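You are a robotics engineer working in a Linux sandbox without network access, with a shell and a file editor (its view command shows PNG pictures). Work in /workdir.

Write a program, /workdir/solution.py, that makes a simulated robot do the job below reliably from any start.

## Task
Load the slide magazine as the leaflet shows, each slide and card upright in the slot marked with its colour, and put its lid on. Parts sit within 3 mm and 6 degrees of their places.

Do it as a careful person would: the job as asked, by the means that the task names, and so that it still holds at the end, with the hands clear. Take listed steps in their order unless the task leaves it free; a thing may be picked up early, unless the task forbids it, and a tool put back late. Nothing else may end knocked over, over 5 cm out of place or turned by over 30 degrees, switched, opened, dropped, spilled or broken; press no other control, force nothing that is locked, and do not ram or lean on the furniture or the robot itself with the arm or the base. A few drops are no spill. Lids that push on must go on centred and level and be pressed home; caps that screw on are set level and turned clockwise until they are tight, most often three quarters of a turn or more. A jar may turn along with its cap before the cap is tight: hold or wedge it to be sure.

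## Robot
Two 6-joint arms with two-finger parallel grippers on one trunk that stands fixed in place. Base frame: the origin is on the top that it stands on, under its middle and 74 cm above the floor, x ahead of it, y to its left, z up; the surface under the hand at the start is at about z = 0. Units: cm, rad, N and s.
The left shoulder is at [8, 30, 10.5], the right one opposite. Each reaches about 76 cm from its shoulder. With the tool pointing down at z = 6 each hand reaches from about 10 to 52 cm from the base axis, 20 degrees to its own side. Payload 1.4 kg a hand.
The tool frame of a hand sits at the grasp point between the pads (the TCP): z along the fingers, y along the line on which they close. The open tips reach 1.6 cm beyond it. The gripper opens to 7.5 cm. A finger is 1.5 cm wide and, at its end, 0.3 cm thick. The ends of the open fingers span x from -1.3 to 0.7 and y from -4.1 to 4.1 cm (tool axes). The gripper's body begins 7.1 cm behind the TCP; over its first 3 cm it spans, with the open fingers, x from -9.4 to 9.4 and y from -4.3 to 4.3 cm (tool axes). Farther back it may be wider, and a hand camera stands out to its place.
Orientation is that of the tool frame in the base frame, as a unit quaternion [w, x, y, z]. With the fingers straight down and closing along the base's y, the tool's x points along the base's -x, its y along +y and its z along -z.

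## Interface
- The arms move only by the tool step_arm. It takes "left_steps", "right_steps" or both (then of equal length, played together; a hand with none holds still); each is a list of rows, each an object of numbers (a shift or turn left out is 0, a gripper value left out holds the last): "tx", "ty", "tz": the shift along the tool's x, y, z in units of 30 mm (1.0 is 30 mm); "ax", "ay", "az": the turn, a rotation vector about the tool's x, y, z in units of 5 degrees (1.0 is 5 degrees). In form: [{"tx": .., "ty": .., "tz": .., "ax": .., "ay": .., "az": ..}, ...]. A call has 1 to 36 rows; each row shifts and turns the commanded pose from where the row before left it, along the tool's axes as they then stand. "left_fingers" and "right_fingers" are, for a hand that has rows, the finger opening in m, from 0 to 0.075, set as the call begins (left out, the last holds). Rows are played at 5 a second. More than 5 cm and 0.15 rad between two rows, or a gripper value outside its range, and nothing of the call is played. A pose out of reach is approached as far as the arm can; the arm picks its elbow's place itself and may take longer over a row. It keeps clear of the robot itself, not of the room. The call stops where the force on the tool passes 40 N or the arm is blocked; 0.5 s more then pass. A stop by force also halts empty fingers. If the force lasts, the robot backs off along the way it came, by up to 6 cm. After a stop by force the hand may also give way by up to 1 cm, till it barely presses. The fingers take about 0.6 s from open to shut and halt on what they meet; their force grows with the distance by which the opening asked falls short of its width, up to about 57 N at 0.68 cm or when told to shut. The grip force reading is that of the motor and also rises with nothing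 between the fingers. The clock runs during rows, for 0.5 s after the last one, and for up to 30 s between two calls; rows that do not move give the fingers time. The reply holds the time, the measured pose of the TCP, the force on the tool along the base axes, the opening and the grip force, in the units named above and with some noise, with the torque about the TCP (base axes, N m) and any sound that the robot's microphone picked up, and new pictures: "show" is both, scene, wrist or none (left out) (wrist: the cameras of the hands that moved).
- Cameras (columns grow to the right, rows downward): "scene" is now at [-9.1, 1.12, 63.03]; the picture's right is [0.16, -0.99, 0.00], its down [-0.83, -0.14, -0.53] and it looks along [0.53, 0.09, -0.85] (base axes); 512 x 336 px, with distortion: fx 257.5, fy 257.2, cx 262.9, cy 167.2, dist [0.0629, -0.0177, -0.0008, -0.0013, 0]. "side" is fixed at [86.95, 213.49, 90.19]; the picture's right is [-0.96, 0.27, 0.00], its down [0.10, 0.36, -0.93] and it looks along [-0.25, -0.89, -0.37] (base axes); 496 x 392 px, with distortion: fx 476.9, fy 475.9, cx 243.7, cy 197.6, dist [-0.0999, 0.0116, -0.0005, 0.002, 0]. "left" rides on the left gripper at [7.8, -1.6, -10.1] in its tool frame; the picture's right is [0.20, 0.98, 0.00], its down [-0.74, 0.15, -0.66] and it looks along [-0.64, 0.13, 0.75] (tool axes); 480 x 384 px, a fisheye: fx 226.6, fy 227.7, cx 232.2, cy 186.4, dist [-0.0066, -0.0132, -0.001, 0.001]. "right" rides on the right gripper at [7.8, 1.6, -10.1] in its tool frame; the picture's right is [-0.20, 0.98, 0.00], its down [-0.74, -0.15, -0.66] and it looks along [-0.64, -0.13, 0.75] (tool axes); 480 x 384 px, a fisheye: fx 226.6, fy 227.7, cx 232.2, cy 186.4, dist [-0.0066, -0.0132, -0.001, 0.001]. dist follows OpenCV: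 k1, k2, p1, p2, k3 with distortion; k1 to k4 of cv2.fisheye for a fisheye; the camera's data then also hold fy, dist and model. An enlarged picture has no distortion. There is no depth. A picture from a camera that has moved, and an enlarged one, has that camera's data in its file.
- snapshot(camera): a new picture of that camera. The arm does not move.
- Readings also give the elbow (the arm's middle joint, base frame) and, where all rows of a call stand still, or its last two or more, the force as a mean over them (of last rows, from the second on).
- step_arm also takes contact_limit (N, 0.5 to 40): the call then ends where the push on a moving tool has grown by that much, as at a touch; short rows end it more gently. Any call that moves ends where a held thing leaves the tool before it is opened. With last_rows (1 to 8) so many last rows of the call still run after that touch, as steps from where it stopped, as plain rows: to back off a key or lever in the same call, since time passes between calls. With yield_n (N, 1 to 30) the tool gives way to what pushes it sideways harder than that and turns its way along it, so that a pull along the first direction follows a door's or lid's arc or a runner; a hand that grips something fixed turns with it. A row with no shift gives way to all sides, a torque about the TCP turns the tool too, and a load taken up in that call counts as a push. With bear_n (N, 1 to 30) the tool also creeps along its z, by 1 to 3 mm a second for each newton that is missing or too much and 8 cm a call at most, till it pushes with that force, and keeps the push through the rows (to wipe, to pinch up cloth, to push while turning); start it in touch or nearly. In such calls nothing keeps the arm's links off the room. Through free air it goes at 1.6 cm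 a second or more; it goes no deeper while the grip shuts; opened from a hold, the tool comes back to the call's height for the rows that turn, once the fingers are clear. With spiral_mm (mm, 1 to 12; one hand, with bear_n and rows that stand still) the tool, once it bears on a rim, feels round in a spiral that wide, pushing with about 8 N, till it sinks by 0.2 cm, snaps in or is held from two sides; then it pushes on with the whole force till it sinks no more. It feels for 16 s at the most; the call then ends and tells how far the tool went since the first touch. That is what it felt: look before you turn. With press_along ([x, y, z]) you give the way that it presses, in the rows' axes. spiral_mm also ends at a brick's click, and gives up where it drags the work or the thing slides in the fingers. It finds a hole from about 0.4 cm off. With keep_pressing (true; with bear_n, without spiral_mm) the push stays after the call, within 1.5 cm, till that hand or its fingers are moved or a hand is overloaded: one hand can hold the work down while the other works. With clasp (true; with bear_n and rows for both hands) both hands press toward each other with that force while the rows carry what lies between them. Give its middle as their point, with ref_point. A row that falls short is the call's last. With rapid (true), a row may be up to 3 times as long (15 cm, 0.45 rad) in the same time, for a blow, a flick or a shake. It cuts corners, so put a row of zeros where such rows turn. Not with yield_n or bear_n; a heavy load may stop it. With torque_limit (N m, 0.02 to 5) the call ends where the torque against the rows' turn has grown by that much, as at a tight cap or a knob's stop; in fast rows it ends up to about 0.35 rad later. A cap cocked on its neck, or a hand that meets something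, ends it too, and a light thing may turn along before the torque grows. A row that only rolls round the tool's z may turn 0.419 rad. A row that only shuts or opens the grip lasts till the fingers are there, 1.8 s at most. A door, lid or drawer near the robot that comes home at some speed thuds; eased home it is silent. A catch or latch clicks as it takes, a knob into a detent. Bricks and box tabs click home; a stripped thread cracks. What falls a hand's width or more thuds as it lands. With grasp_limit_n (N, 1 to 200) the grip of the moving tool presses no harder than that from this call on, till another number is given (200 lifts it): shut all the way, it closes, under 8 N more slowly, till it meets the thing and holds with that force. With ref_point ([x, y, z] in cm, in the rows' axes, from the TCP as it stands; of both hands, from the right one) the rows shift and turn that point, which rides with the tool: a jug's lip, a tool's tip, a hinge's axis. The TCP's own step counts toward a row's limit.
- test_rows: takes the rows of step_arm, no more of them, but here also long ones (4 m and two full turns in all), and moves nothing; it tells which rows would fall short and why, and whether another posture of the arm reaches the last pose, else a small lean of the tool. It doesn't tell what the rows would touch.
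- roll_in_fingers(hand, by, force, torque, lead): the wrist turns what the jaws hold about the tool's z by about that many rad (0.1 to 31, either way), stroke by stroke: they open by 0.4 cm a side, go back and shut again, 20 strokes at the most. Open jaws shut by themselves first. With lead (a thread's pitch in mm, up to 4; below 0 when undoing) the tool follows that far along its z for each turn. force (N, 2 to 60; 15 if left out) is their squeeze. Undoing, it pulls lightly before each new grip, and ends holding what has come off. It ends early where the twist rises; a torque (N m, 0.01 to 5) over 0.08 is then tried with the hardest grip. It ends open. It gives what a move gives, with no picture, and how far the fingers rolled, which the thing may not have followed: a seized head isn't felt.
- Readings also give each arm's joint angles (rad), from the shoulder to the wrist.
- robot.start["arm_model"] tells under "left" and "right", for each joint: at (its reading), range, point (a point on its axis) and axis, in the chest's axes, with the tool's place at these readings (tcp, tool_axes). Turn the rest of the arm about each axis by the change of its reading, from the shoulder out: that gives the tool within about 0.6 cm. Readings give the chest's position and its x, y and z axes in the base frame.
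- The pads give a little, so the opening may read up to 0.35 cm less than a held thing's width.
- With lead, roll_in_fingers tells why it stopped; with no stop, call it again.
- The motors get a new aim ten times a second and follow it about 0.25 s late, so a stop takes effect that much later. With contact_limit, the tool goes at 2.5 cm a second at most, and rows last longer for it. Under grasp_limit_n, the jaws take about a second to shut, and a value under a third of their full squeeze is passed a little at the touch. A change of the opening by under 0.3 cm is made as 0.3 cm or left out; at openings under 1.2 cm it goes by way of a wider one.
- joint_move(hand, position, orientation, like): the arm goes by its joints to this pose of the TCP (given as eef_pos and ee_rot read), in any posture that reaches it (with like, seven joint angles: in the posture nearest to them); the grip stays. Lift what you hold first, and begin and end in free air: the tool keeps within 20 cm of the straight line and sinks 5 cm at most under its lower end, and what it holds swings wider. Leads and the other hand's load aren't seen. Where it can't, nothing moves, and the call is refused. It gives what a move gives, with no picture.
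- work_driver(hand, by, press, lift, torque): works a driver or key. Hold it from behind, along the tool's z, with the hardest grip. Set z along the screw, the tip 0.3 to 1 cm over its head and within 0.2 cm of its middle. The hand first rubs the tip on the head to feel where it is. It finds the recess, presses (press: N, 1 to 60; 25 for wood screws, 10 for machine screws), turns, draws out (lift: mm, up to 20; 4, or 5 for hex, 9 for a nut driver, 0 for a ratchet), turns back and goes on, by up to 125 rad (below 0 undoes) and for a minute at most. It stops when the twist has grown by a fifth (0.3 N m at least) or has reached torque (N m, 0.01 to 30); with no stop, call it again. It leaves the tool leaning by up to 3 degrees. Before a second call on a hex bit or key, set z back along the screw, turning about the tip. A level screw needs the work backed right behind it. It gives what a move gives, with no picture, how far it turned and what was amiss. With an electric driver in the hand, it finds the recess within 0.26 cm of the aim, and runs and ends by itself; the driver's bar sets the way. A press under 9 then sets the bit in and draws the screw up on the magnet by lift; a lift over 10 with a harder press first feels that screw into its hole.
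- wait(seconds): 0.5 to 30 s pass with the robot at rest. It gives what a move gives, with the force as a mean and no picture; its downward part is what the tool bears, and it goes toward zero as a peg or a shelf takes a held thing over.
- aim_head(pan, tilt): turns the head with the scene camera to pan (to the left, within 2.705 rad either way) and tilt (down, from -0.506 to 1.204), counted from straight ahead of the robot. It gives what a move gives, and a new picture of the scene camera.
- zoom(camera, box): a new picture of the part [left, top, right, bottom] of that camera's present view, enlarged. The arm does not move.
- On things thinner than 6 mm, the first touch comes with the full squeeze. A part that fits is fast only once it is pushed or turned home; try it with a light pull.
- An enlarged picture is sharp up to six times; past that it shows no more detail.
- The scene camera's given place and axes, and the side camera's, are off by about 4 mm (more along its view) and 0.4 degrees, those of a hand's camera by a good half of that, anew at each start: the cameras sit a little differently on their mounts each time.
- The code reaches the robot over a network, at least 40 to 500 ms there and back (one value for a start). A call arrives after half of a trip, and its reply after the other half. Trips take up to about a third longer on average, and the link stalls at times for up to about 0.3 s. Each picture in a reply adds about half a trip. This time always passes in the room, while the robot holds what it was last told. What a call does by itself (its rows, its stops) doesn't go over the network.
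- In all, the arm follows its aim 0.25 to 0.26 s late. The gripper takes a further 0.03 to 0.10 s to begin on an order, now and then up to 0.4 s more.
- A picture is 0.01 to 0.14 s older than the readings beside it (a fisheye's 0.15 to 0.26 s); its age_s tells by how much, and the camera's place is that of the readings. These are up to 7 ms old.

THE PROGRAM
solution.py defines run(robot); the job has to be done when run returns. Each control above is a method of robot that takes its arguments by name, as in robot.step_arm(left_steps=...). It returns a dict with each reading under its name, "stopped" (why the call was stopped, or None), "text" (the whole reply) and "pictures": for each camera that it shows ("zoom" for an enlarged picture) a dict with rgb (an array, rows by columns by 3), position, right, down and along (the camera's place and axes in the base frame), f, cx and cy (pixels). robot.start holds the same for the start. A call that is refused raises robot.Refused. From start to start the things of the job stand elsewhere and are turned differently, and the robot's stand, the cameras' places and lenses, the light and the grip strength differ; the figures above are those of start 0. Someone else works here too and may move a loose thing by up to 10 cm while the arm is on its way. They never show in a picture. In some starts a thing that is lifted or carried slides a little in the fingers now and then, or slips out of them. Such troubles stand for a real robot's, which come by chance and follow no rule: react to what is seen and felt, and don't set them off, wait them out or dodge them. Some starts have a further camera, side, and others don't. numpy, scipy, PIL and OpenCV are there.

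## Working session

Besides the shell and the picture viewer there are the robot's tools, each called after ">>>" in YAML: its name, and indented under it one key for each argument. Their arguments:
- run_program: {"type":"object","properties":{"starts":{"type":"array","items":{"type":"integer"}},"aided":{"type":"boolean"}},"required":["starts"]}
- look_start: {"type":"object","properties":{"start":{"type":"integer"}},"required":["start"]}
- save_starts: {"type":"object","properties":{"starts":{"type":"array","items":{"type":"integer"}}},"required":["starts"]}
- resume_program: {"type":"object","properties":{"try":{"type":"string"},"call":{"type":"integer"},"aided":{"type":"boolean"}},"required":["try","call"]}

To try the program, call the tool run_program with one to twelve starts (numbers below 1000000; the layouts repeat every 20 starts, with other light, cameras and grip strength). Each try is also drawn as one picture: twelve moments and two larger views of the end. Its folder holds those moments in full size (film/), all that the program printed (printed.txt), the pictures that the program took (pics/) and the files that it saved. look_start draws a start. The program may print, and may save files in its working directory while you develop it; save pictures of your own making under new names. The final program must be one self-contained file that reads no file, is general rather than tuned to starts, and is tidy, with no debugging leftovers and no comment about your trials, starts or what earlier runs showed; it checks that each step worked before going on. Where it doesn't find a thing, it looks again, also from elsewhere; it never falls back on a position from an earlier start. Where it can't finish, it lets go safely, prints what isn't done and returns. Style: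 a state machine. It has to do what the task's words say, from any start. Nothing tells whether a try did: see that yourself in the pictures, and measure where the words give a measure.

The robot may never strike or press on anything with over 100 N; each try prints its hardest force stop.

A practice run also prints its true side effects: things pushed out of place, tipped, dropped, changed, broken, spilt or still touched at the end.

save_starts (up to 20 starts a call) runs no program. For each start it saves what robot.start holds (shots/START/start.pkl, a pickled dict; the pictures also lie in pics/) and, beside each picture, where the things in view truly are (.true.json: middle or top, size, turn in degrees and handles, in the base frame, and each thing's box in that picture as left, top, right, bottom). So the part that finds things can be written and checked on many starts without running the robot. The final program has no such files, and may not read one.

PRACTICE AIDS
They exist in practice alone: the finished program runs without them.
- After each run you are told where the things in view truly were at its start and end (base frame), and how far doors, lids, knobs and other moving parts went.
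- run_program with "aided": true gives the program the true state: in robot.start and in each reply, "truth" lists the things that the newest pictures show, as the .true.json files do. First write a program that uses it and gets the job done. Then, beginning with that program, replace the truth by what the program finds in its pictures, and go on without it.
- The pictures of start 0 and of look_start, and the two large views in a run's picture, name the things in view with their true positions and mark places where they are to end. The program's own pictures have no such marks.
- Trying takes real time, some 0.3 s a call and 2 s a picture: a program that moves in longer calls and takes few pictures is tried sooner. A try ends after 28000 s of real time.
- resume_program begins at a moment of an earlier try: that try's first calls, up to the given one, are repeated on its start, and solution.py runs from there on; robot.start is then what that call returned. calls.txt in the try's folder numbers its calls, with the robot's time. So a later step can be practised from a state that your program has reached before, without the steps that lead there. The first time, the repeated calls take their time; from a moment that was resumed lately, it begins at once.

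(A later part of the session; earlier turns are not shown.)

```bash
cd /workdir/dev; cat p4b_fallen.py p6_arm.py
```

```text
# ---------------------------------------------------------------- looking for a part that has fallen

FIVE = np.linspace(-1, 1, 5)
ON_EACH_EDGE = pose(about(1, np.arange(4) * np.pi / 2))
BRIGHTER, YELLOWER = (1, 0, 0), (0, 0, 1)


class Face:
    """The spots by which a part is known: a rim of its colour, a patch of other colours, and a ring round it.

    Its outline is the same after each of the turns. What tells them apart is that, in the patch, each odd spot's
    colour lies farther along the cue than that of the even one before it.
    """

    def __init__(self, colour, normal, rim, patch, ring, turns=(np.eye(4),), cue=(0, 0, 0)):
        self.colour, self.normal, self.points = colour, np.array(normal), np.vstack([rim, patch, ring])
        self.cuts, self.turns, self.cue = np.cumsum([len(rim), len(patch)]), np.array(turns), np.array(cue)
        self.pairs = np.arange(*self.cuts).reshape(-1, 2)


def border(xs, ys, zs):
    """The points of a flat grid that lie on its border."""
    points = grid(xs, ys, zs)
    return points[((points == points.min(0)) | (points == points.max(0))).sum(1) > 1]


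def slide_face(name):
    ring = border(2.9 * FIVE, [0], 2.9 * FIVE)
    if name == "card":
        rim = np.vstack([grid(2.2 * FIVE, [0], [-2.2, -1.2, 0, 2.1]), grid([-0.9, 0, 0.9], [0], [3.05])])
        label = grid(1.8 * FIVE, [0], [0.65, 1.45])
        return Face(PALETTE[name], (0, 1, 0), rim, label, ring[ring[:, 2] < 2], ON_EACH_EDGE)
    rim = np.vstack([border(2.15 * FIVE, [0], 2.15 * FIVE), grid(1.5 * FIVE, [0], [-1.55, 1.55])])
    return Face(PALETTE[name], (0, 1, 0), rim, grid(1.45 * FIVE, [0], [0.9, -0.9]), ring, ON_EACH_EDGE, YELLOWER)


def lid_top():
    rim = np.vstack([border(2.8 * FIVE, 5.8 * FIVE, [5.6]), grid([-1, 0, 1], [-4.3, 4.3], [5.6])])
    return Face(TINT, UP, rim, grid([-0.3, 0.3], 2.1 * FIVE, [7.18]), border(3.9 * FIVE, 7 * FIVE, [5.6]))


def lid_side():
    rim, ring = grid([-3.3], 5.8 * FIVE, 2.8 + 2.3 * FIVE), border([-3.3], 7 * FIVE, 2.8 + 3.4 * FIVE)
    turns = np.eye(4), pose(turn([np.pi, 0, 0]), (0, 0, 5.6))
    return Face(TINT, (1, 0, 0), rim, grid([-0.6], 2.1 * FIVE, [6.7, -1.1]), ring, turns, BRIGHTER)


class Ground:
    """The table and the boxes on it, round a place, as a shape rests on them."""

    def __init__(self, place, boxes, shape):
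        self.origin, steps = shift(*place[:2]), np.arange(-120, 121) / 4
        self.boxes = [box for box in boxes if box.distance(place) < 25]
        above, rays = inv(self.origin @ shift(z=1000)), grid(steps, steps, [-1000])
        depths = [box.at(above).grown(0.03).depth(rays) for box in self.boxes] + [np.ones(len(rays))]
        self.heights = 1000 * (1 - np.min(depths, axis=0)).reshape(len(steps), -1)
        self.points = np.vstack([apply(box.T, grid(*[h * FIVE if h > 0.5 else [0] for h in box.half]))
                                 for box in shape.boxes])

    def landed(self, poses):
        return self.points @ np.swapaxes(poses[:, :3, :3], 1, 2) + poses[:, None, :3, 3]

    def rest(self, poses):
        """These poses, which are counted from the place, each let down till the shape touches."""
        x, y, z = np.moveaxis(self.landed(poses), -1, 0)
        i, j = np.clip(4 * np.array([x, y]) + 120.5, 0, 240).astype(int)
        poses[:, 2, 3] += (self.heights[i, j] - z).max(1) + 0.1
        return self.origin @ poses

    def gaps(self, poses):
        """How far the shape is from touching at these poses, which lie close together."""
        points = self.landed(poses)
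        near = [box for box in self.boxes if box.distance(points[0]).min() < 3]
        return np.min([points[..., 2]] + [box.distance(points) for box in near], axis=(0, 2)) - 0.1


class View:
    """A picture that was taken from the pose eye; boxes in the camera's frame hide parts of it."""

    def __init__(self, picture, eye, hiding):
        self.picture, self.eye, self.hiding, self.cast = picture, eye, hiding, picture.cast()
        rays = picture.rays(grid(np.arange(0, picture.width, 3), np.arange(0, picture.height, 3)))
        rays /= np.linalg.norm(rays, axis=1, keepdims=True)
        self.ranges = np.min([box.depth(rays) for box in hiding], axis=0).reshape((picture.width + 2) // 3, -1)

    def spots(self, face, poses):
        """The face's spots in the camera's frame, for each pose."""
        T = (inv(self.eye) @ poses).astype(np.float32)
        return face.points.astype(np.float32) @ np.swapaxes(T[:, :3, :3], 1, 2) + T[:, None, :3, 3]

    def shown(self, face, poses):
        """For each pose, which spots are in view, and how well the face as a whole is, up to 1."""
        X, back = self.spots(face, poses), self.eye[:3, 3] - poses[:, :3, 3]
        uv = self.picture.pixels(X)
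        i, j = np.moveaxis(np.clip(uv / 3 + 0.5, 0, np.subtract(self.ranges.shape, 1)).astype(int), -1, 0)
        shown = self.picture.inside(uv) & (np.linalg.norm(X, axis=-1) < self.ranges[i, j] + 0.3)
        facing = np.abs((poses[:, :3, :3] @ face.normal * back).sum(1)) / np.linalg.norm(back, axis=1)
        return shown, np.clip(2 * facing - 0.3, 0, 1) * shown.mean(1) ** 2

    def likeness(self, face, poses, shown):
        """For each pose, how much the spots that are shown look like the face's, up to 1."""
        got = hue_space(self.picture.sample(self.picture.pixels(self.spots(face, poses)), 1.0))
        shades = hue_space(np.minimum(np.exp(SHADES) * self.cast * face.colour, 1))
        on_rim = np.arange(len(face.points)) < face.cuts[0]
        fitting = shown / (1 + (((got - np.median(shades, axis=0)) ** 2).sum(-1) / 0.04) ** 2) + 1e-9
        for _ in range(2):
            middle = (fitting * on_rim)[:, None] @ got / (fitting @ on_rim)[:, None, None]
            unlike = ((got - middle) ** 2).sum(-1) / (0.1 * np.linalg.norm(middle, axis=-1) + 0.05) ** 2
            fitting = shown * np.where(on_rim, 1, unlike ** 2) / (1 + unlike ** 2) + 1e-9
        sums, counts = (np.add.reduceat(values, [0, *face.cuts], axis=1) for values in (fitting, 1.0 * shown))
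        rim, patch, ring = ((sums + 0.3) / (counts + 1)).T
        misfit = (np.linalg.norm(middle - shades, axis=-1) + 0.1 * np.abs(SHADES[:, 0] + 0.1)).min(1)
        cued = np.diff(got[:, face.pairs] @ face.cue)[..., 0] * shown[:, face.pairs].all(2)
        upright = 0.8 + 0.2 * np.tanh(cued.sum(1))
        return rim ** 2 * patch * (0.5 + 0.5 * ring) * upright / (1 + (misfit / 0.2) ** 2)


class Scanner:
    """Looks for a shape with a face in several views at once."""

    def __init__(self, shape, face, views, ground):
        self.shape, self.face, self.views, self.ground = shape, face, views, ground
        self.random = np.random.default_rng(0)

    def likeness(self, poses):
        total, weights = 0, 0.3
        for view in self.views:
            shown, weight = view.shown(self.face, poses)
            total, weights = total + weight * view.likeness(self.face, poses, shown), weights + weight
        return total / weights

    def scatter(self, stance, radius, count=40000):
        """Poses in which it might rest within a radius, in a stance or tilted from that."""
        x, y, yaw, *tilts = self.random.normal(size=(5, count)) * np.c_[[radius / 2, radius / 2, 9, 0.3, 0.3]]
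        R = turn(np.c_[(*tilts, 0 * x)] * (np.arange(count) % 2)[:, None]) @ about(2, yaw)
        return self.ground.rest(pose(R, np.c_[x, y, 0 * x]) @ stance @ self.random.choice(self.face.turns, count))

    def leads(self, poses, keep):
        """The likeliest few of these poses, each drawn toward what the views show, with its likeness."""
        scores = np.concatenate([self.likeness(some) for some in np.array_split(poses, 1 + len(poses) // 4000)])
        for _ in range(keep):
            T = poses[scores.argmax()]
            scores[np.linalg.norm(poses[:, :3, 3] - T[:3, 3], axis=1) < 1.2] = -1
            for size in (1, 1, 0.7, 0.7, 0.5, 0.35, 0.25):
                steps = size * self.random.normal(size=(200, 6)) * [0.4, 0.4, 0.4, 0.13, 0.13, 0.13]
                near = T @ np.vstack([self.face.turns, twist(steps)])
                values = self.likeness(near) / (1 + (self.ground.gaps(near) / 1.2) ** 2)
                T = near[values.argmax()]
            yield values.max(), T

    def confirm(self, T):
        """How surely the shape is at about the pose T, and where just it is; the views may be a little askew."""
        information, pull, merits = np.linalg.inv(spread_of(0.5, 8)), np.zeros(6), [np.array([0, 0.3])]
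        for view in self.views:
            match = Fitter(view.picture, self.shape, inv(view.eye) @ T, view.hiding).find(spread_of(0.3, 3), 1, 600)
            shown, (weight,) = view.shown(self.face, T[None])
            merits.append([weight * match.score * view.likeness(self.face, view.eye @ match.T[None], shown)[0], weight])
            if match.score > 0.45:
                told = np.linalg.solve(np.eye(6) + match.information @ spread_of(0.2, 1.5), match.information)
                information, pull = information + told, pull + told @ untwist(inv(T) @ view.eye @ match.T)
        return np.divide(*np.sum(merits, axis=0)), T @ twist(np.linalg.solve(information, pull))

    def find(self, stance, berths, radius):
        """How surely the shape rests within a radius, in about this stance or in one of these berths, and its pose."""
        leads = [T for _, T in sorted(self.leads(self.scatter(stance, radius), 6), key=lambda lead: -lead[0])[:3]]
        leads += list(berths[np.argsort(-self.likeness(berths))[:4]]) if len(berths) else []
        best = max(leads, key=lambda T: self.confirm(T)[0])
        return max(map(self.confirm, best @ self.face.turns), key=lambda find: find[0])

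# ---------------------------------------------------------------- an arm

FRICTION_LAG = np.array([[-6, -16, -19, -13, -11, -9], [6, 14, 12, 11, 13, 10]]) / 1000
STICK_SLIP = np.array([2.0, 3.0, 3.5, 2.5, 2.5, 2.5]) / 1000
STIFFNESS = np.array([80, 85, 82, 15, 10, 10.0])
SWING, SHOULDER = np.eye(6)[:2]
ROW_UNITS = np.r_[[3.0] * 3, [np.radians(5)] * 3]
ARM_ERRORS = np.diag(np.r_[[0.025, 0.025, 0.025, 0.04, 0.03, 0.03], [0.3] * 3, [0.008] * 3, [3e-4, 3e-4, 1e-3],
                           [0.001, 0.001]] ** 2)
WOBBLE = np.diag(np.array([0.0015, 0.0012, 0.0012, 0.002, 0.002, 0.002]) ** 2)


class Trouble(Exception):
    """A step didn't work."""


class Arm:
    """Moves one arm along joint paths, making up for its friction and for the errors of its readings."""

    def __init__(self, robot, hand, belief):
        self.robot, self.hand, self.belief = robot, hand, belief
        self.chain, self.wide = Chain(robot.start, hand), Picture(robot.start["pictures"][hand])
        self.keys = [(hand, "errors"), (hand, "wobble"), (hand, "fingers")]
        for key, spread in zip(self.keys, (ARM_ERRORS, WOBBLE, spread_of(0.25, 0.3))):
            belief.renew(key, spread)
        self.lag, self.way, self.held = FRICTION_LAG.copy(), np.zeros(6), None
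        self.take(robot.start)
        self.aim, self.in_step, self.tuned = self.read, False, False

    @property
    def doubt(self):
        """About how far off its camera may be, in cm and in degrees."""
        return 0.5 if self.tuned else 2.5

    def find_fingers(self):
        """Learns from a picture at rest how the camera sits on the hand."""
        self.take(self.robot.wait(seconds=1))
        self.wide = Picture(self.robot.snapshot(camera=self.hand)["pictures"][self.hand])
        self.chain.camera = inv(self.chain.forward(self.read)) @ self.wide.T
        sight = self.keys, lambda: inv(self.lens)
        T, _, spread = self.belief.expect(*sight)
        match = Fitter(self.wide, fingers_shape(self.opening), T).find(spread)
        if match.score > 0.5:
            self.belief.learn(*sight, match)

    def distrust(self):
        """Allows for the larger errors of its readings in an unusual posture."""
        self.belief.loosen(self.keys[1], 12 * WOBBLE)

    def take(self, reply):
        self.reply, self.opening = reply, reply[self.hand + "_opening"]
        q = np.array(reply[self.hand + "_joint angles"])[JOINTS]
        off = reply[self.hand + "_eef_pos"] - self.chain.forward(q)[:3, 3]
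        self.read = q + np.linalg.pinv(self.chain.jacobian(q)[:3], 0.05) @ off

    def offsets(self, q):
        """True less read joint angles: fixed errors, sag under the arm's weight, and play in the gears."""
        errors = self.belief[self.keys[0]]
        *joints, (tcp, _) = self.chain.frames(q)
        out = np.zeros(np.shape(q)) + errors[:6] + self.belief[self.keys[1]]
        for j, (p, _) in enumerate(joints):
            out[..., j + 1] += errors[12 + j] * (np.linalg.norm((tcp - p)[..., :2], axis=-1) - (30, 30, 8)[j])
        out[..., [0, 4]] += (errors[15:] - [0.0025, 0.0014]) * self.way[[0, 4]]
        return out

    @property
    def mount(self):
        """The true tool frame, in the one that the chain gives."""
        return self.chain.camera @ twist(self.belief[self.keys[0]][6:12]) @ inv(self.lens)

    @property
    def lens(self):
        """The camera in the true tool frame."""
        return twist(self.belief[self.keys[2]]) @ self.chain.camera

    @property
    def q(self):
        return self.read + self.offsets(self.read)

    @property
    def T(self):
        return self.chain.forward(self.q) @ self.mount

    @property
    def eye(self):
        return self.T @ self.lens

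    def solve(self, T):
        """True joint angles for these poses of the tool, and their room to the limits."""
        q, room = self.chain.inverse(T @ inv(self.mount))
        return q, np.where(room > -0.3, self.room(q), room)

    def room(self, q):
        return self.chain.room(q - self.offsets(q))

    def raised(self, T, least, most):
        """The pose T raised by most, or by as much as the arm can reach."""
        heights = np.arange(max(most, least + 0.1), least, -0.5)
        room = self.solve(np.array([shift(0, 0, height) @ T for height in heights]))[1]
        return shift(0, 0, heights[room > 0.07].max(initial=least)) @ T

    def line(self, *poses, step=0.5):
        """The joint path along straight lines from where the tool is through these poses."""
        out = [self.T]
        for T in poses:
            A, (cm, rad) = out[-1], apart(out[-1], T)
            out += [between(A, T, s) for s in np.linspace(0, 1, 2 + int(max(cm, 25 * rad) / step))[1:]]
        return self.solve(np.array(out))[0]

    def sync(self):
        """Sets the commanded pose, which a stop leaves unknown, to where the arm is."""
        self.aim = np.clip(self.read, self.chain.limits[:, 0] + 0.03, self.chain.limits[:, 1] - 0.03)
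        T = self.chain.forward(self.aim)
        quaternion = np.roll(Rotation.from_matrix(T[:3, :3]).as_quat(), 1)
        self.take(self.robot.joint_move(hand=self.hand, position=T[:3, 3].tolist(), orientation=quaternion.tolist()))
        self.belief.renew(self.keys[1], WOBBLE)
        self.in_step = True

    def rows(self, path, speed):
        """Commanded joint angles, row by row, along a path of true ones."""
        path = np.where(np.ptp(path, axis=0) > 1e-6, path - self.offsets(path), self.read)
        poses = self.chain.forward(path)
        steps = np.array([apart(A, B) for A, B in zip(poses, poses[1:])]) * [1, 27]
        along = np.r_[0, np.cumsum(np.maximum(steps.max(1), 25 * np.abs(np.diff(path, axis=0)).max(1)) + 1e-9)]
        count = int(np.ceil(along[-1] / speed))
        if count > 2:
            paces = np.minimum(1, (np.minimum(np.arange(count + 2), np.arange(count + 2)[::-1]) + 1) / 2.6)
        else:
            paces = np.ones(count)
        at = np.cumsum(paces) / paces.sum() * along[-1]
        wanted = np.stack([np.interp(at, along, path[:, j]) for j in range(6)], 1)
        lag, last, aims = self.aim - self.read, self.read, []
        lag = np.where(np.abs(wanted - last).max(0) < 0.001, np.clip(lag, *0.5 * self.lag), lag)
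        for q in wanted:
            change = np.where(np.abs(q - last) < 0.001, 0, q - last)
            lag = np.where(change > 0, np.maximum(lag, self.lag[1]), lag)
            lag = np.where(change < 0, np.minimum(lag, self.lag[0]), lag)
            lag = np.where(np.abs(q - self.read) > 0.012, np.clip(lag, *self.lag), lag)
            self.way, last = np.clip(self.way + change / 0.003, -1, 1), last + change
            aims.append(last + lag)
        return aims + aims[-1:] * 2

    def play(self, wanted, **options):
        """Sends the rows that take the commanded pose through these joint angles."""
        aims = [self.aim]
        for aim in np.clip(wanted, self.chain.limits[:, 0] + 0.005, self.chain.limits[:, 1] - 0.005):
            cm, rad = apart(self.chain.forward(aims[-1]), self.chain.forward(aim))
            aims += list(np.linspace(aims[-1], aim, 2 + int(max(cm / 4.2, rad / 0.13)))[1:])
        aims = aims[1:]
        for first in range(0, len(aims), 36):
            poses = self.chain.forward(np.array([self.aim, *aims[first:first + 36]]))
            rows = [dict(zip(("tx", "ty", "tz", "ax", "ay", "az"), (untwist(inv(A) @ B) / ROW_UNITS).tolist()))
                    for A, B in zip(poses, poses[1:])]
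            self.take(self.robot.step_arm(**{self.hand + "_steps": rows}, **options))
            self.aim = aims[first:first + 36][-1]
            if self.reply["stopped"]:
                self.aim, self.in_step = self.read, False
                raise Trouble(f"the {self.hand} arm was stopped: {self.reply['stopped']}")

    def follow(self, path, speed=3.0, opening=None, **options):
        """Follows a path of true joint angles at speed cm a row."""
        before = self.read
        if opening is not None:
            options[self.hand + "_fingers"] = opening / 100
        self.play(self.rows(path, speed), **options)
        if np.abs(self.aim - self.read).max() > 0.1:
            self.in_step = False
            raise Trouble(f"the {self.hand} arm is held up")
        moved = self.read - before
        self.belief.renew(self.keys[1], WOBBLE, keep=0.97 * np.exp(-np.abs(moved).max() / 0.4))
        for side, sign in enumerate((-1, 1)):
            surprise = np.clip(self.aim - self.read - self.lag[side], -0.004, 0.004)
            self.lag[side] += 0.3 * surprise * (sign * moved > 0.02) * (self.way == sign)

    def go(self, *poses, speed=1.0, **options):
        self.follow(self.line(*poses), speed, **options)

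    def nudge(self, T, point, speed=0.5, **options):
        """Moves toward the pose T with as few joints as will do, for each one that breaks loose adds an error."""
        q = self.q
        J = self.chain.jacobian(q)
        J[:3] += np.cross(J[3:].T, apply(self.T, point) - self.chain.forward(q)[:3, 3]).T
        J /= np.array([0.08, 0.08, 0.2, 0.02, 0.02, 0.025])[:, None]
        want, choices = J @ (self.solve(T)[0] - q), []
        for used in grid(*[[0, 1]] * 6)[1:]:
            change = np.linalg.lstsq(J * used, want, rcond=None)[0]
            cost = ((J @ change - want) ** 2).sum() + ((J * used * STICK_SLIP) ** 2).sum()
            choices.append((cost + 9 * (self.chain.room(self.read + change) < 0.02), change))
        self.follow(np.linspace(q, q + min(choices, key=lambda o: o[0])[1], 4), speed, **options)

    def lever(self, q, point):
        """How far a point of the tool is from the shoulder, seen from above."""
        return np.hypot(*(apply(self.chain.forward(q) @ self.mount, point) - self.chain.frames(q)[0][0])[:2])

    def dip(self, point, down):
        """Lowers a point of the tool by the shoulder alone: friction holds the other joints, so it keeps its course."""
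        self.follow(np.linspace(self.q, self.q + SHOULDER * down / self.lever(self.q, point), 4), 0.3)

    def stalled(self):
        """Whether the shoulder trails its command by more than friction makes it."""
        return self.aim[1] - self.read[1] > 0.033

    def push(self, force):
        """Bears down with the fingertips, by commanding each joint as far on as it gives under that force."""
        J, tool = self.chain.jacobian(self.read), self.chain.forward(self.read)[:3, 2]
        give = -force * (J[:3] + np.cross(J[3:].T, TIP * tool).T)[2] / 100 / STIFFNESS
        self.play([*np.linspace(self.aim, self.read + give, 4)[1:], self.read + give])
        self.belief.renew(self.keys[1], 4 * WOBBLE)

    def miss(self, T, point):
        """How far the tool is from the pose T, in cm at a point of it; height and tilt count for less."""
        away = turn_of(self.T[:3, :3] @ T[:3, :3].T)
        return np.linalg.norm(np.r_[(apply(self.T, point) - apply(T, point)) * [1, 1, 0.35], 2.5 * away])

    def settle(self, T, point, within, tries=5):
        for _ in range(tries):
            if self.miss(T, point) > within:
                self.nudge(T, point)

    def grip(self, opening, rows=3, **options):
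        self.play([self.aim] * rows, **{self.hand + "_fingers": opening / 100}, **options)

    def let_go(self, opening):
        self.held = None
        self.grip(min(opening, 7.5))

    def faces(self, T):
        """Whether the place T lies well within the view of the hand's camera."""
        x, y, z = (inv(self.eye) @ T)[:3, 3]
        return np.hypot(x / 1.4, y) < z

    def picture(self, points=None):
        """A picture of the hand's camera: enlarged to show these points, or else the whole view."""
        if points is None:
            picture = Picture(self.robot.snapshot(camera=self.hand)["pictures"][self.hand])
        else:
            box = self.wide.frame(apply(inv(self.eye), points))
            picture = Picture(self.robot.zoom(camera=self.hand, box=box)["pictures"]["zoom"])
        read = self.chain.inverse(picture.T @ inv(self.chain.camera))[0]
        if np.abs(read - self.read).max() < 0.05:
            self.read = read
        return picture

    def boxes(self):
        """What of the hand may hide things from its camera."""
        T, gap = self.T, self.opening / 2
        boxes = [Box.spanning((x, side * gap * (gap > 0.3), z), (0.75, side * (gap + thick), -7)) for side in (-1, 1)
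                 for x, thick, z in ((-0.6, 0.3, 1.5), (-1.4, 0.5, 0.3), (-2.6, 0.8, -1.3), (-4.5, 1.5, -3.2))]
        return [box.at(T) for box in boxes + [Box.spanning((-9.4, -4.3, -11), (1.4, 4.3, -6.6))]]

    def balls(self, q, opening=None):
        """Centres and radii of the balls that fill the arm: with what it holds, or else at the given opening."""
        hand = self.chain.hand_balls(self.opening if opening is None else opening)
        if self.held and opening is None:
            filling = self.held.shape.filling()
            hand = np.vstack([hand, np.c_[apply(self.held.local, filling[:, :3]), filling[:, 3]]])
        return self.chain.balls(q, np.c_[apply(self.mount, hand[:, :3]), hand[:, 3]])


class Head:
    """The scene camera."""

    keys, doubt = ["head"], 0.4

    def __init__(self, robot, belief):
        self.robot, self.belief = robot, belief
        self.wide = Picture(robot.start["pictures"]["scene"])
        belief.renew("head", spread_of([0.4, 0.4, 0.7], 0.4))

    @property
    def eye(self):
        return self.wide.T @ twist(self.belief["head"])

    def aim(self, pan, tilt):
        reply = self.robot.aim_head(pan=float(np.clip(pan, -2.6, 2.6)), tilt=float(np.clip(tilt, 0, 1.2)))
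        self.wide = Picture(reply["pictures"]["scene"])
        self.belief.loosen("head", spread_of(0.02, 0.05))

    def faces(self, T):
        """It can turn to any place below it."""
        return T[2, 3] < self.eye[2, 3]

    def picture(self, points=None):
        """The whole view as the head turned, or one enlarged to show these points; it turns to them if it has to."""
        if points is None:
            return self.wide
        if not self.wide.inside(self.wide.project(points), 8).all():
            x, y, z = points.mean(0) - self.eye[:3, 3]
            self.aim(np.arctan2(y, x), np.arctan2(-z, np.hypot(x, y)))
        box = self.wide.frame(apply(inv(self.eye), points))
        return Picture(self.robot.zoom(camera="scene", box=box)["pictures"]["zoom"])
```

```bash
cd /workdir/dev; cat p8_plan.py p5_belief.py; cat x6.py
```

```text
# ---------------------------------------------------------------- parts, grips and plans

PADS, DRAWN_BACK = shift(0, 0, 1), shift(0, 0, -6)
TILTS = np.radians(np.arange(-45, 76, 5))
STANDING_UP, LYING = shift(z=SLIDE[2]), pose(turn([np.pi / 2, 0, 0]), (0, 0, SLIDE[1]))
ON_ITS_SIDE, UPSIDE_DOWN = pose(turn([0, np.pi / 2, 0]), (-2.8, 0, 3.3)), pose(turn([0, np.pi, 0]), (0, 0, 7.18))
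KEELED_OVER = shift(0.6) @ pose(turn([0, 0.53, 0])) @ shift(-0.6) @ UPSIDE_DOWN


class Grip:
    """A way to hold a part that is in some stance on the table.

    The fingertips reach down to a frame above the table, tilted about the line that they close on.
    """

    def __init__(self, stance, frame, tilt, width, opening, force, cost):
        R = turn([0, tilt, 0]) @ np.diag([1.0, -1, -1])
        self.T = inv(stance) @ frame @ pose(R, 0.65 * abs(np.sin(tilt)) * UP - R @ (0.08, 0, TIP))
        self.stance, self.upright, self.lying = stance, stance[2, 2] > 0.9, abs(stance[2, 1]) > 0.9
        self.width, self.opening, self.force, self.cost = width, opening, force, cost + (tilt - 0.2) ** 2

    def spread(self, cm, degrees):
        """The spread of a held part's pose that goes with this spread between the pads; one that lay may be skew."""
        return carried(spread_of(cm, degrees) + spread_of(0, [3, 0, 0]) * self.lying, inv(self.T @ PADS))

    def lifted(self, T, height):
        """The part's pose T, raised as nearly straight up as the gap between the fingers leads."""
        across = (T @ self.T)[:3, 1]
        return shift(*height * (UP - across[2] * across) / np.sqrt(1.0001 - across[2] ** 2)) @ T


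def families(stance, frame, *rest, along=0.0):
    """Two families of grips, with the camera on either side; those of one family differ only in their tilt."""
    return [[Grip(stance, side @ shift(along), tilt, *rest) for tilt in TILTS] for side in (frame, frame @ HALF_TURN)]


class Part(Thing):
    """A thing that goes to its seat on the magazine.

    Heights are those of its foot above the seat: at clear it moves freely, at mouth it enters, and at free it is let
    go. It comes down by way of the heights and side steps in descent, which keep it off the slides that are in.
    After a fall it rests in about one of its stances, or stands in a berth of some thing; lost is where to look for it.
    """

    def __init__(self, *thing):
        super().__init__(*thing)
        self.status, self.failed, self.origin, self.lost, self.fallen = "waiting", [], None, None, False

    @property
    def title(self):
        return self.name if self.name in ("lid", "card") else self.name + " slide"

    @property
    def loose(self):
        """Whether it may be at any turn: it has fallen, or is in a hand."""
        return self.fallen or isinstance(self.holder, Arm)

    def surroundings(self, margin):
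        return apply(self.T, self.shape.boxes[0].grown(margin).corners())

    def rise(self, T):
        """How far it has to be lifted from the pose T to pass over everything."""
        return CRUISE + 0.4 - apply(T, self.shape.corners())[:, 2].min()


class Slide(Part):
    foot, clear, mouth, free, descent = np.array([0, 0, -SLIDE[2]]), 3.7, 2.0, 1.0, ((4.3, -1.4), (3.7, -0.6))
    seating_force, seated = 3, carried(spread_of([0.06, 0.03, 0.03], [1.2, 0.5, 0.5]), shift(0, 0, 1.6))
    berths = {"magazine": np.vstack([slot(k) @ ON_EACH_EDGE for k in range(len(ORDER))]),
              "rack": np.vstack([shift(x, y, z + SLIDE[2]) @ ON_EACH_EDGE
                                 for y, z in GROOVES for x in np.arange(-15, 15, 0.3)])}

    def __init__(self, belief, k, *place):
        super().__init__(belief, ORDER[k], slide_shape(ORDER[k]), *place)
        self.seat, self.stances = slot(k), [(stance, slide_face(self.name)) for stance in (LYING, STANDING_UP)]

    def sequels(self, way, ways):
        """The ways in which it can be taken on from the table: it only stands between fingers on its faces."""
        return [way] if way.grips[0].width < 1 else []

    def grips(self):
        """By its faces or its sides, at the top or, if loose, anywhere; in the magazine, with the fingers close."""
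        edges = STANDING_UP @ ON_EACH_EDGE[:4 if self.loose else 1]
        if isinstance(self.holder, Thing) and self.holder.name == "magazine":
            return [grips for stance in edges for grips in families(stance, shift(z=3.9), 0.3, 1.3, 30, 0)]
        grips, (force, cost) = [], (3, 6) if self.name == "card" else (15, 3)
        for stance in edges:
            grips += families(stance, shift(z=3.9), 0.3, 2.4, 30, 0)
            grips += families(stance, shift(z=3.9), 0.3, 2.4, 30, 0.4, along=1.5)
        grips += families(STANDING_UP, shift(z=3.8) @ QUARTER_TURN, 5.0, 7.0, force, cost)
        tall = np.ptp(self.shape.corners()[:, 2])
        for stance, z in product((LYING, LYING @ HALF_TURN) if self.loose else (), (-0.4, 0.1)):
            for y in (-1.2, 0, 1.2):
                grips += families(stance, flat(0, y, np.pi / 2, z), 5.0, 6.6, force, 3 + z + abs(y) / 3)
            grips += families(stance, shift(0, SLIDE[2] - tall / 2, z), tall, tall + 1.6, force, 4 + z)
        return grips


class Lid(Part):
    foot, clear, mouth, free, descent, seat = np.zeros(3), 5.6, 1.4, 0.45, ((5.6, 0.0),), LID_SEAT
    seating_force, seated = 25, spread_of([0.04, 0.04, 0.3], [1.5, 2, 0.4])
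    stances = [(stance, lid_top()) for stance in (np.eye(4), UPSIDE_DOWN, KEELED_OVER)] + [(ON_ITS_SIDE, lid_side())]
    berths = {}

    def sequels(self, way, ways):
        return ways if way.grips[0].upright else []

    def grips(self):
        """By its bar; if loose, also across a wall from the rim to the top, or by a wall at the rim."""
        grips = families(np.eye(4), shift(z=5.85) @ QUARTER_TURN, 1.2, 4.0, 50, 0)
        grips += families(np.eye(4), shift(z=5.85), 5.0, 7.5, 50, 0.6)
        for way in (np.eye(4), HALF_TURN) if self.loose else ():
            for y in (-4, 4):
                grips += families(ON_ITS_SIDE @ way, flat(0, y, np.pi / 2, 5.2), 5.6, 7.5, 40, 1.5)
            for frame in (flat(3.2, 0, np.pi / 2, 5.7), shift(0, 6.25, 5.7)):
                grips += [family[:19] for family in families(UPSIDE_DOWN @ way, frame, 0.22, 3.0, 30, 2)]
        return grips


class Plan:
    """An arm takes a part by a grip to a seat: on a base, on the table, or in the air. Another plan may follow.

    A plan with no seat just lifts the part.
    """

    def __init__(self, arm, part, grip, base, seat, cost):
        self.arm, self.part, self.grip, self.base, self.seat = arm, part, grip, base, seat
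        self.cost, self.then, self.in_air, self.tries, self.taps = cost, None, False, 0, 0

    def taking(self, height=0.0):
        return self.grip.lifted(self.part.T, height) @ self.grip.T

    def held(self):
        """The part's pose in the tool frame, as it is or as it will be."""
        return self.part.local if self.part.holder is self.arm else inv(self.grip.T)

    def placing(self, height=0.0, aside=0.0):
        return (self.base.T if self.base else np.eye(4)) @ shift(0, aside, height) @ self.seat @ inv(self.held())

    def foot(self):
        """The held part's foot, in the tool frame."""
        return apply(self.part.local, self.part.foot)

    def offset(self):
        """Where the held part's foot is from its place, along the axes of the base."""
        away = apply(self.arm.T, self.foot()) - apply(self.placing(), self.foot())
        return away @ self.base.T[:3, :3] if self.base else away

    def hover(self):
        """The tool's pose from which a dip takes the part's foot through the mouth of its seat."""
        arm = self.arm
        q = arm.solve(self.placing(self.part.mouth))[0]
        return arm.chain.forward(q - SHOULDER * max(0.018, 0.5 / arm.lever(q, self.foot()))) @ arm.mount

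    def lower(self, goal):
        """Lowers the held part to this height in a few dips, unless the arm stalls."""
        arm, mouth = self.arm, self.part.mouth
        lever = arm.lever(arm.q, self.foot())
        for _ in range(5):
            height = self.offset()[2]
            if height < goal + 0.25:
                break
            if height > mouth or lever > 28:
                arm.dip(self.foot(), height - max(goal, min(mouth - 0.01 * lever, height - 0.02 * lever)))
            else:
                arm.nudge(self.placing(max(goal, height - 0.5)), self.foot(), 0.15)
            if arm.stalled():
                break

    def leave(self):
        """From now on the part is taken to stand in its seat."""
        self.part.put(self.seat, self.part.seated, self.base)
        self.part.status, self.part.fallen = "placed", False

    def close(self):
        """Shuts the fingers; from now on the part is taken to lie between them."""
        arm, part, grip = self.arm, self.part, self.grip
        arm.grip(0, 6, grasp_limit_n=grip.force)
        if not self.holds():
            raise Trouble(f"the fingers missed the {part.title}")
        off = untwist(inv(arm.T @ PADS) @ self.taking() @ PADS) * [1, 0, 1, 0, 1, 0]
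        part.put(PADS @ twist(off) @ inv(grip.T @ PADS), grip.spread([0.1, 0.01, 0.08], [0.3, 0.8, 0.3]), arm)
        arm.held = part

    def holds(self):
        return abs(self.arm.opening + 0.02 - 0.98 * self.grip.width) < 0.12 + 0.05 * self.grip.width


class Way:
    """What it costs one arm to handle a part with each grip of a family."""

    def __init__(self, cell, part, arm, grips):
        self.cell, self.part, self.arm, self.grips = cell, part, arm, grips
        self.others = [thing for thing in cell.things if thing is not part]
        self.seats, magazine = (part.seat, part.seat @ HALF_TURN), cell.magazine.T
        far = max(0, np.linalg.norm(magazine[:3, 3] - arm.chain.foot) - 40) / 10
        places = [magazine @ shift(0, aside, height) for height, aside in ((part.free + 0.5, 0), part.descent[0])]
        self.seating = np.full((2, len(grips)), np.inf)
        if grips[0].upright:
            self.seating = np.array([self.effort(places @ seat, grips[0].width) for seat in self.seats])
            self.seating += far + 0.5 * (not arm.tuned)

    def effort(self, poses, opening):
        """How hard it is to hold the part at these poses, and to lift it from the last one over everything."""
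        held, top = np.array([grip.T for grip in self.grips]), shift(0, 0, self.part.rise(poses[-1])) @ poses[-1]
        q, room = self.arm.solve(np.array([T @ held for T in (*poses, top)]))
        gap, reached = np.full(room.shape, -1.0), room > 0
        if reached.any():
            gap[reached] = self.cell.clearance(self.arm, q[reached], self.others, opening=opening, alone=True)
        barred = (room < 0.02) | (gap < -0.4) if self.arm.held else (room < 0.06) | (gap < 0)
        cost = np.where(barred, np.inf, 0.05 / np.maximum(room, 0.01) + 0.3 / np.maximum(gap + 0.2, 0.05))
        return cost[:-1].max(0) + np.minimum(0.3 * cost[-1], 1.5)

    def taking(self, T):
        failed = [plan.grip.T for plan in self.part.failed if plan.arm is self.arm]
        costs = [grip.cost + 0.5 * sum(apart(grip.T, other)[1] < 0.2 for other in failed) for grip in self.grips]
        return self.effort((T, self.grips[0].lifted(T, 3)), self.grips[0].opening) + costs

    def holding(self, plan):
        """No cost for the grip that a plan has the part in, and no way to the others."""
        return np.where([plan.arm is self.arm and np.allclose(grip.T, plan.grip.T) for grip in self.grips], 0, np.inf)

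    def onward(self, costs):
        """The best plan to the part's seat, where each grip has cost this much so far."""
        total = self.seating + costs
        seat, grip = np.unravel_index(total.argmin(), total.shape)
        return Plan(self.arm, self.part, self.grips[grip], self.cell.magazine, self.seats[seat], total.min())

    def lifting(self, costs):
        return Plan(self.arm, self.part, self.grips[costs.argmin()], None, None, costs.min())

    def stopovers(self, costs):
        """Plans that stand the part on the bare table, in easy reach."""
        chain, boxes = self.arm.chain, self.cell.obstacles(self.arm, self.others)
        stance = self.grips[0].stance
        half = np.abs(apply(stance, self.part.shape.corners())).max(0)[:2] + 2
        footprint = grid(*np.outer(half, np.linspace(-1, 1, 5)), [0])
        swings, yaws = chain.side * np.arange(-0.8, 1.1, 0.2), np.arange(8) * np.pi / 4
        for reach, swing, yaw in grid([24, 30, 36, 42], swings, yaws):
            spot = flat(*chain.foot[:2], swing) @ flat(reach, 0, yaw)
            points, spot = apply(spot, footprint), spot @ stance
            if all(box.distance(points).min() > 1 for box in boxes) and self.cell.on_table(points):
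                total = costs + self.taking(spot)
                if total.min() < np.inf:
                    yield Plan(self.arm, self.part, self.grips[total.argmin()], None, spot, total.min())


def cheapest(plans):
    return min(plans, key=lambda plan: plan.cost)


def possible(plans):
    """The plans that can be carried out, the cheapest first."""
    return sorted((plan for plan in plans if plan.cost < np.inf), key=lambda plan: plan.cost)


def meeting_places(cell, giver):
    """Poses of a tool, between the arms, in which it can hold a part out and draw back; and their joint angles."""
    points = cell.random.uniform([24, -14, 13], [42, 14, 27], (5000, 3))
    poses = pose(Rotation.random(len(points), cell.random).as_matrix(), points)
    q, room = giver.solve(np.array([poses, poses @ DRAWN_BACK]))
    good = np.flatnonzero((room.min(0) > 0.2) & (poses[:, 2, 2] < 0.2))
    good = good[cell.clearance(giver, q[:, good], cell.things, CRUISE, alone=True).min(0) > 1]
    return poses[good], q[0, good]


def hand_overs(cell, plan, ways):
    """Plans that pass the part from the grip of a plan to the other hand, one for each of its ways that will do."""
    giver, taker, part = plan.arm, cell.other(plan.arm), plan.part
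    poses, holding = meeting_places(cell, giver)
    (theirs, radii), poses = giver.balls(holding, plan.grip.opening), poses @ plan.held()
    others = [thing for thing in cell.things if thing is not part]
    for way in [way for way in ways if way.arm is taker and len(poses)]:
        offers, onward = [], way.seating.min(0) if way.grips[0].upright else np.zeros(len(way.grips))
        for k in np.flatnonzero(onward < np.inf)[::1 if way.grips[0].upright else 3]:
            grip = way.grips[k]
            q, room = taker.solve(np.array([poses @ grip.T, poses @ grip.T @ DRAWN_BACK]))
            costs = np.where(room.min(0) > 0.15, 0.1 / room.min(0) + 0.05 * poses[:, 2, 3], np.inf)
            best = np.argsort(costs)[:6]
            mine, sizes = taker.balls(q[0, best], grip.opening)
            gaps = np.linalg.norm(mine[:, :, None] - theirs[best, None], axis=-1) - sizes[:, None] - radii
            gaps = np.minimum((gaps - berth(sizes[:, None], radii)).min((1, 2)),
                              cell.clearance(taker, q[:, best], others, CRUISE, grip.opening, alone=True).min(0))
            costs = np.where(gaps > 0, costs[best] + 0.3 / (np.abs(gaps) + 0.2), np.inf) + grip.cost + onward[k]
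            offers.append(Plan(giver, part, plan.grip, None, poses[best[costs.argmin()]], costs.min()))
            offers[-1].in_air, offers[-1].then = True, Plan(taker, part, grip, None, None, 0)
        yield from possible(offers)[:1]


def relays(cell, plan, ways, starts):
    """Plans that lead, by passing the part from hand to hand, to a grip in which it can be seated."""
    seating = [way for way in ways if way.seating.min() < np.inf]
    if plan:
        direct = list(hand_overs(cell, plan, seating))
        if direct:
            return direct
        steps = hand_overs(cell, plan, [way for way in ways if not way.grips[0].upright])
    else:
        steps = [way.lifting(starts[way]) for way in ways]
    steps = possible(steps)[:20] if seating else []
    for step in steps:
        step.cost += min((offer.cost for offer in hand_overs(cell, step.then or step, seating)), default=20)
    return steps


def best_plan(cell, part, plan=None, final=True):
    """The best plan for a part, from where it stands or from the grip of a plan; if not final, just to the table."""
    ways = [Way(cell, part, arm, grips) for arm in cell.arms for grips in part.grips()]
    starts = {way: way.holding(plan) if plan else way.taking(part.T) for way in ways}
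    plans = [way.onward(starts[way]) for way in ways if final]
    if not possible(plans):
        for way in ways:
            sequels = [sequel for sequel in part.sequels(way, ways) if sequel.seating.min() < np.inf]
            for stop in way.stopovers(starts[way]) if starts[way].min() < np.inf and (sequels or not final) else ():
                if final:
                    stop.then = cheapest(sequel.onward(sequel.taking(stop.seat)) for sequel in sequels)
                    stop.cost += stop.then.cost
                plans.append(stop)
    plans = possible(plans) or possible(relays(cell, plan, ways, starts) if final else [])
    if not plans:
        raise Trouble(f"the {part.title} can't be brought to its place")
    return plans[0]

# ---------------------------------------------------------------- what is known

FIT_NOISE = spread_of(0.025, 0.2)


class Belief:
    """One Kalman filter for the errors of the arms, the cameras and the things' poses."""

    def __init__(self):
        self.mean, self.cov, self.rows = np.zeros(0), np.zeros((0, 0)), {}

    def __getitem__(self, key):
        return self.mean[self.rows[key]]

    def renew(self, key, spread, keep=0.0):
        """Forgets all but a share of what is known under this key."""
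        if key not in self.rows:
            self.rows[key] = np.arange(len(spread)) + len(self.mean)
            self.mean, self.cov = np.pad(self.mean, (0, len(spread))), np.pad(self.cov, (0, len(spread)))
        rows = self.rows[key]
        self.mean[rows] *= keep
        self.cov[rows] *= keep
        self.cov[:, rows] *= keep
        self.loosen(key, (1 - keep ** 2) * spread)

    def loosen(self, key, spread):
        self.cov[np.ix_(self.rows[key], self.rows[key])] += spread

    def expect(self, keys, predict):
        """A predicted pose, how it turns on each error, and its spread."""
        T, H = predict(), np.zeros((6, len(self.mean)))
        for row in np.concatenate([self.rows[key] for key in keys]):
            self.mean[row] += 1e-4
            H[:, row] = untwist(inv(T) @ predict()) / 1e-4
            self.mean[row] -= 1e-4
        return T, H, H @ self.cov @ H.T + FIT_NOISE

    def learn(self, keys, predict, match):
        soften, before = np.linalg.inv(np.eye(6) + match.information @ FIT_NOISE), self.mean
        information, pull = soften @ match.information, soften @ match.pull
        for _ in range(3):
            T, H, _ = self.expect(keys, predict)
            away = untwist(inv(match.T) @ T) + H @ (before - self.mean)
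            gain = self.cov @ H.T @ np.linalg.inv(np.eye(6) + information @ H @ self.cov @ H.T)
            self.mean = before + gain @ (pull - information @ away)
        self.cov -= gain @ information @ H @ self.cov
        self.cov = (self.cov + self.cov.T) / 2


class Thing:
    """A thing on the table or in a hand; its pose is kept in the frame of its holder."""

    def __init__(self, belief, name, shape, T, spread, holder=None):
        self.belief, self.name, self.shape = belief, name, shape
        self.put(T, spread, holder)

    def put(self, T, spread, holder=None):
        self.base, self.holder = T, holder
        self.belief.renew(self, spread)

    @property
    def local(self):
        return self.base @ twist(self.belief[self])

    @property
    def T(self):
        return self.holder.T @ self.local if self.holder else self.local

    @property
    def keys(self):
        return [self] + (self.holder.keys if self.holder else [])

    def own(self, spread):
        """A spread along the base's axes, as one along its own."""
        return carried(spread, pose(self.T[:3, :3]))

    def boxes(self):
        T = self.T
        return [box.at(T) for box in self.shape.boxes]
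# practice: every chosen part is let go once on its way
_dropped={};_D['save']=True
_WHICH=globals().get('_WHICH',range(15));_LIDS=globals().get('_LIDS',3)
def _tr(p):
    key={'card':'index card','lid':'magazine lid'}.get(p.name,p.name+' slide');t=_D['truth'] or []
    t=t['things'] if isinstance(t,dict) else t
    c=[x for x in t if x['name']==key];c.sort(key=lambda x:np.linalg.norm(np.array(x['centre'])-p.T[:3,3]))
    return (c[0]['centre'],c[0]['yaw'],c[0]['tilt']) if c else None
def _car(j):
    plan,arm,part=j.plan,j.plan.arm,j.plan.part;k=j.parts.index(part)
    if _dropped.get(k,0)>=(_LIDS if k==14 else 1) or k not in _WHICH or not plan.grip.upright: return
    if k in _dropped: _log('RESULT',part.name,'held again',j.troubles)
    _dropped[k]=_dropped.get(k,0)+1;j.troubles=0;j.vain_searches=0
    R=np.random.default_rng(k+int(abs(j.magazine.T[0,3])*100)+77*_dropped[k])
    over=plan.placing(0,part.descent[0][1] if plan.base else 0)
    path=j.route(arm,arm.solve(arm.raised(over,part.clear,part.rise(over@part.local)))[0],None)
    share=R.uniform(0,.7)**1.5
    aims=arm.rows(path,3.0);m=int(share*(len(aims)-3))
    if m: arm.play(aims[:m])
    arm.play([arm.aim+np.r_[0,0,0,R.normal(size=2)*(.2 if k==14 else .07),0]]*2)
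    arm.play([arm.aim]*3,**{arm.hand+'_fingers':min(7.5,plan.grip.width+1.5)/100});arm.grip(0)
    _log('DROP',part.name,round(share,2),np.round(part.T[:3,3],1))
    raise Trouble('practice drop')
def _cho(j):
    part=next((p for p in j.parts if p.status!='done'),None)
    if j.plan and j.plan.part.status=='done' and j.plan.part in j.things: _log('RESULT',j.plan.part.name,'OK',j.troubles,_tr(j.plan.part))
    if part and not any(a.held for a in j.arms) and (j.troubles>6 or j.vain_searches):
        _log('RESULT',part.name,'FAILED',_tr(part));part.status='done';j.things.remove(part);j.troubles=j.vain_searches=0
        j.park(*j.arms)
    elif part and j.troubles>9: j.troubles=max(j.troubles,MOST_TROUBLES-1+(j.troubles>=MOST_TROUBLES))
_ly=Cell.lay
def _ly2(self,part,T):
    _ly(self,part,T);_log('FOUND',part.name,np.round(apply(part.T,[0,0,3.6*(part.name=='lid')]),1),'up',np.round(part.T[:3,2],2),'n',np.round(part.T[:3,1],2),part.holder and part.holder.name,'snap',np.round(apart(T,part.T),2),'truth',_tr(part))
Cell.lay=_ly2
_sc=Cell.scan
def _sc2(self,part,place,radius):
    r=_sc(self,part,place,radius);_log('SCAN',np.round(place[:2]),round(radius),f'sure {r[0]:.2f}',_vec(r[1]));return r
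Cell.scan=_sc2
_HOOKS.update(carry=_car,choose=_cho)
```

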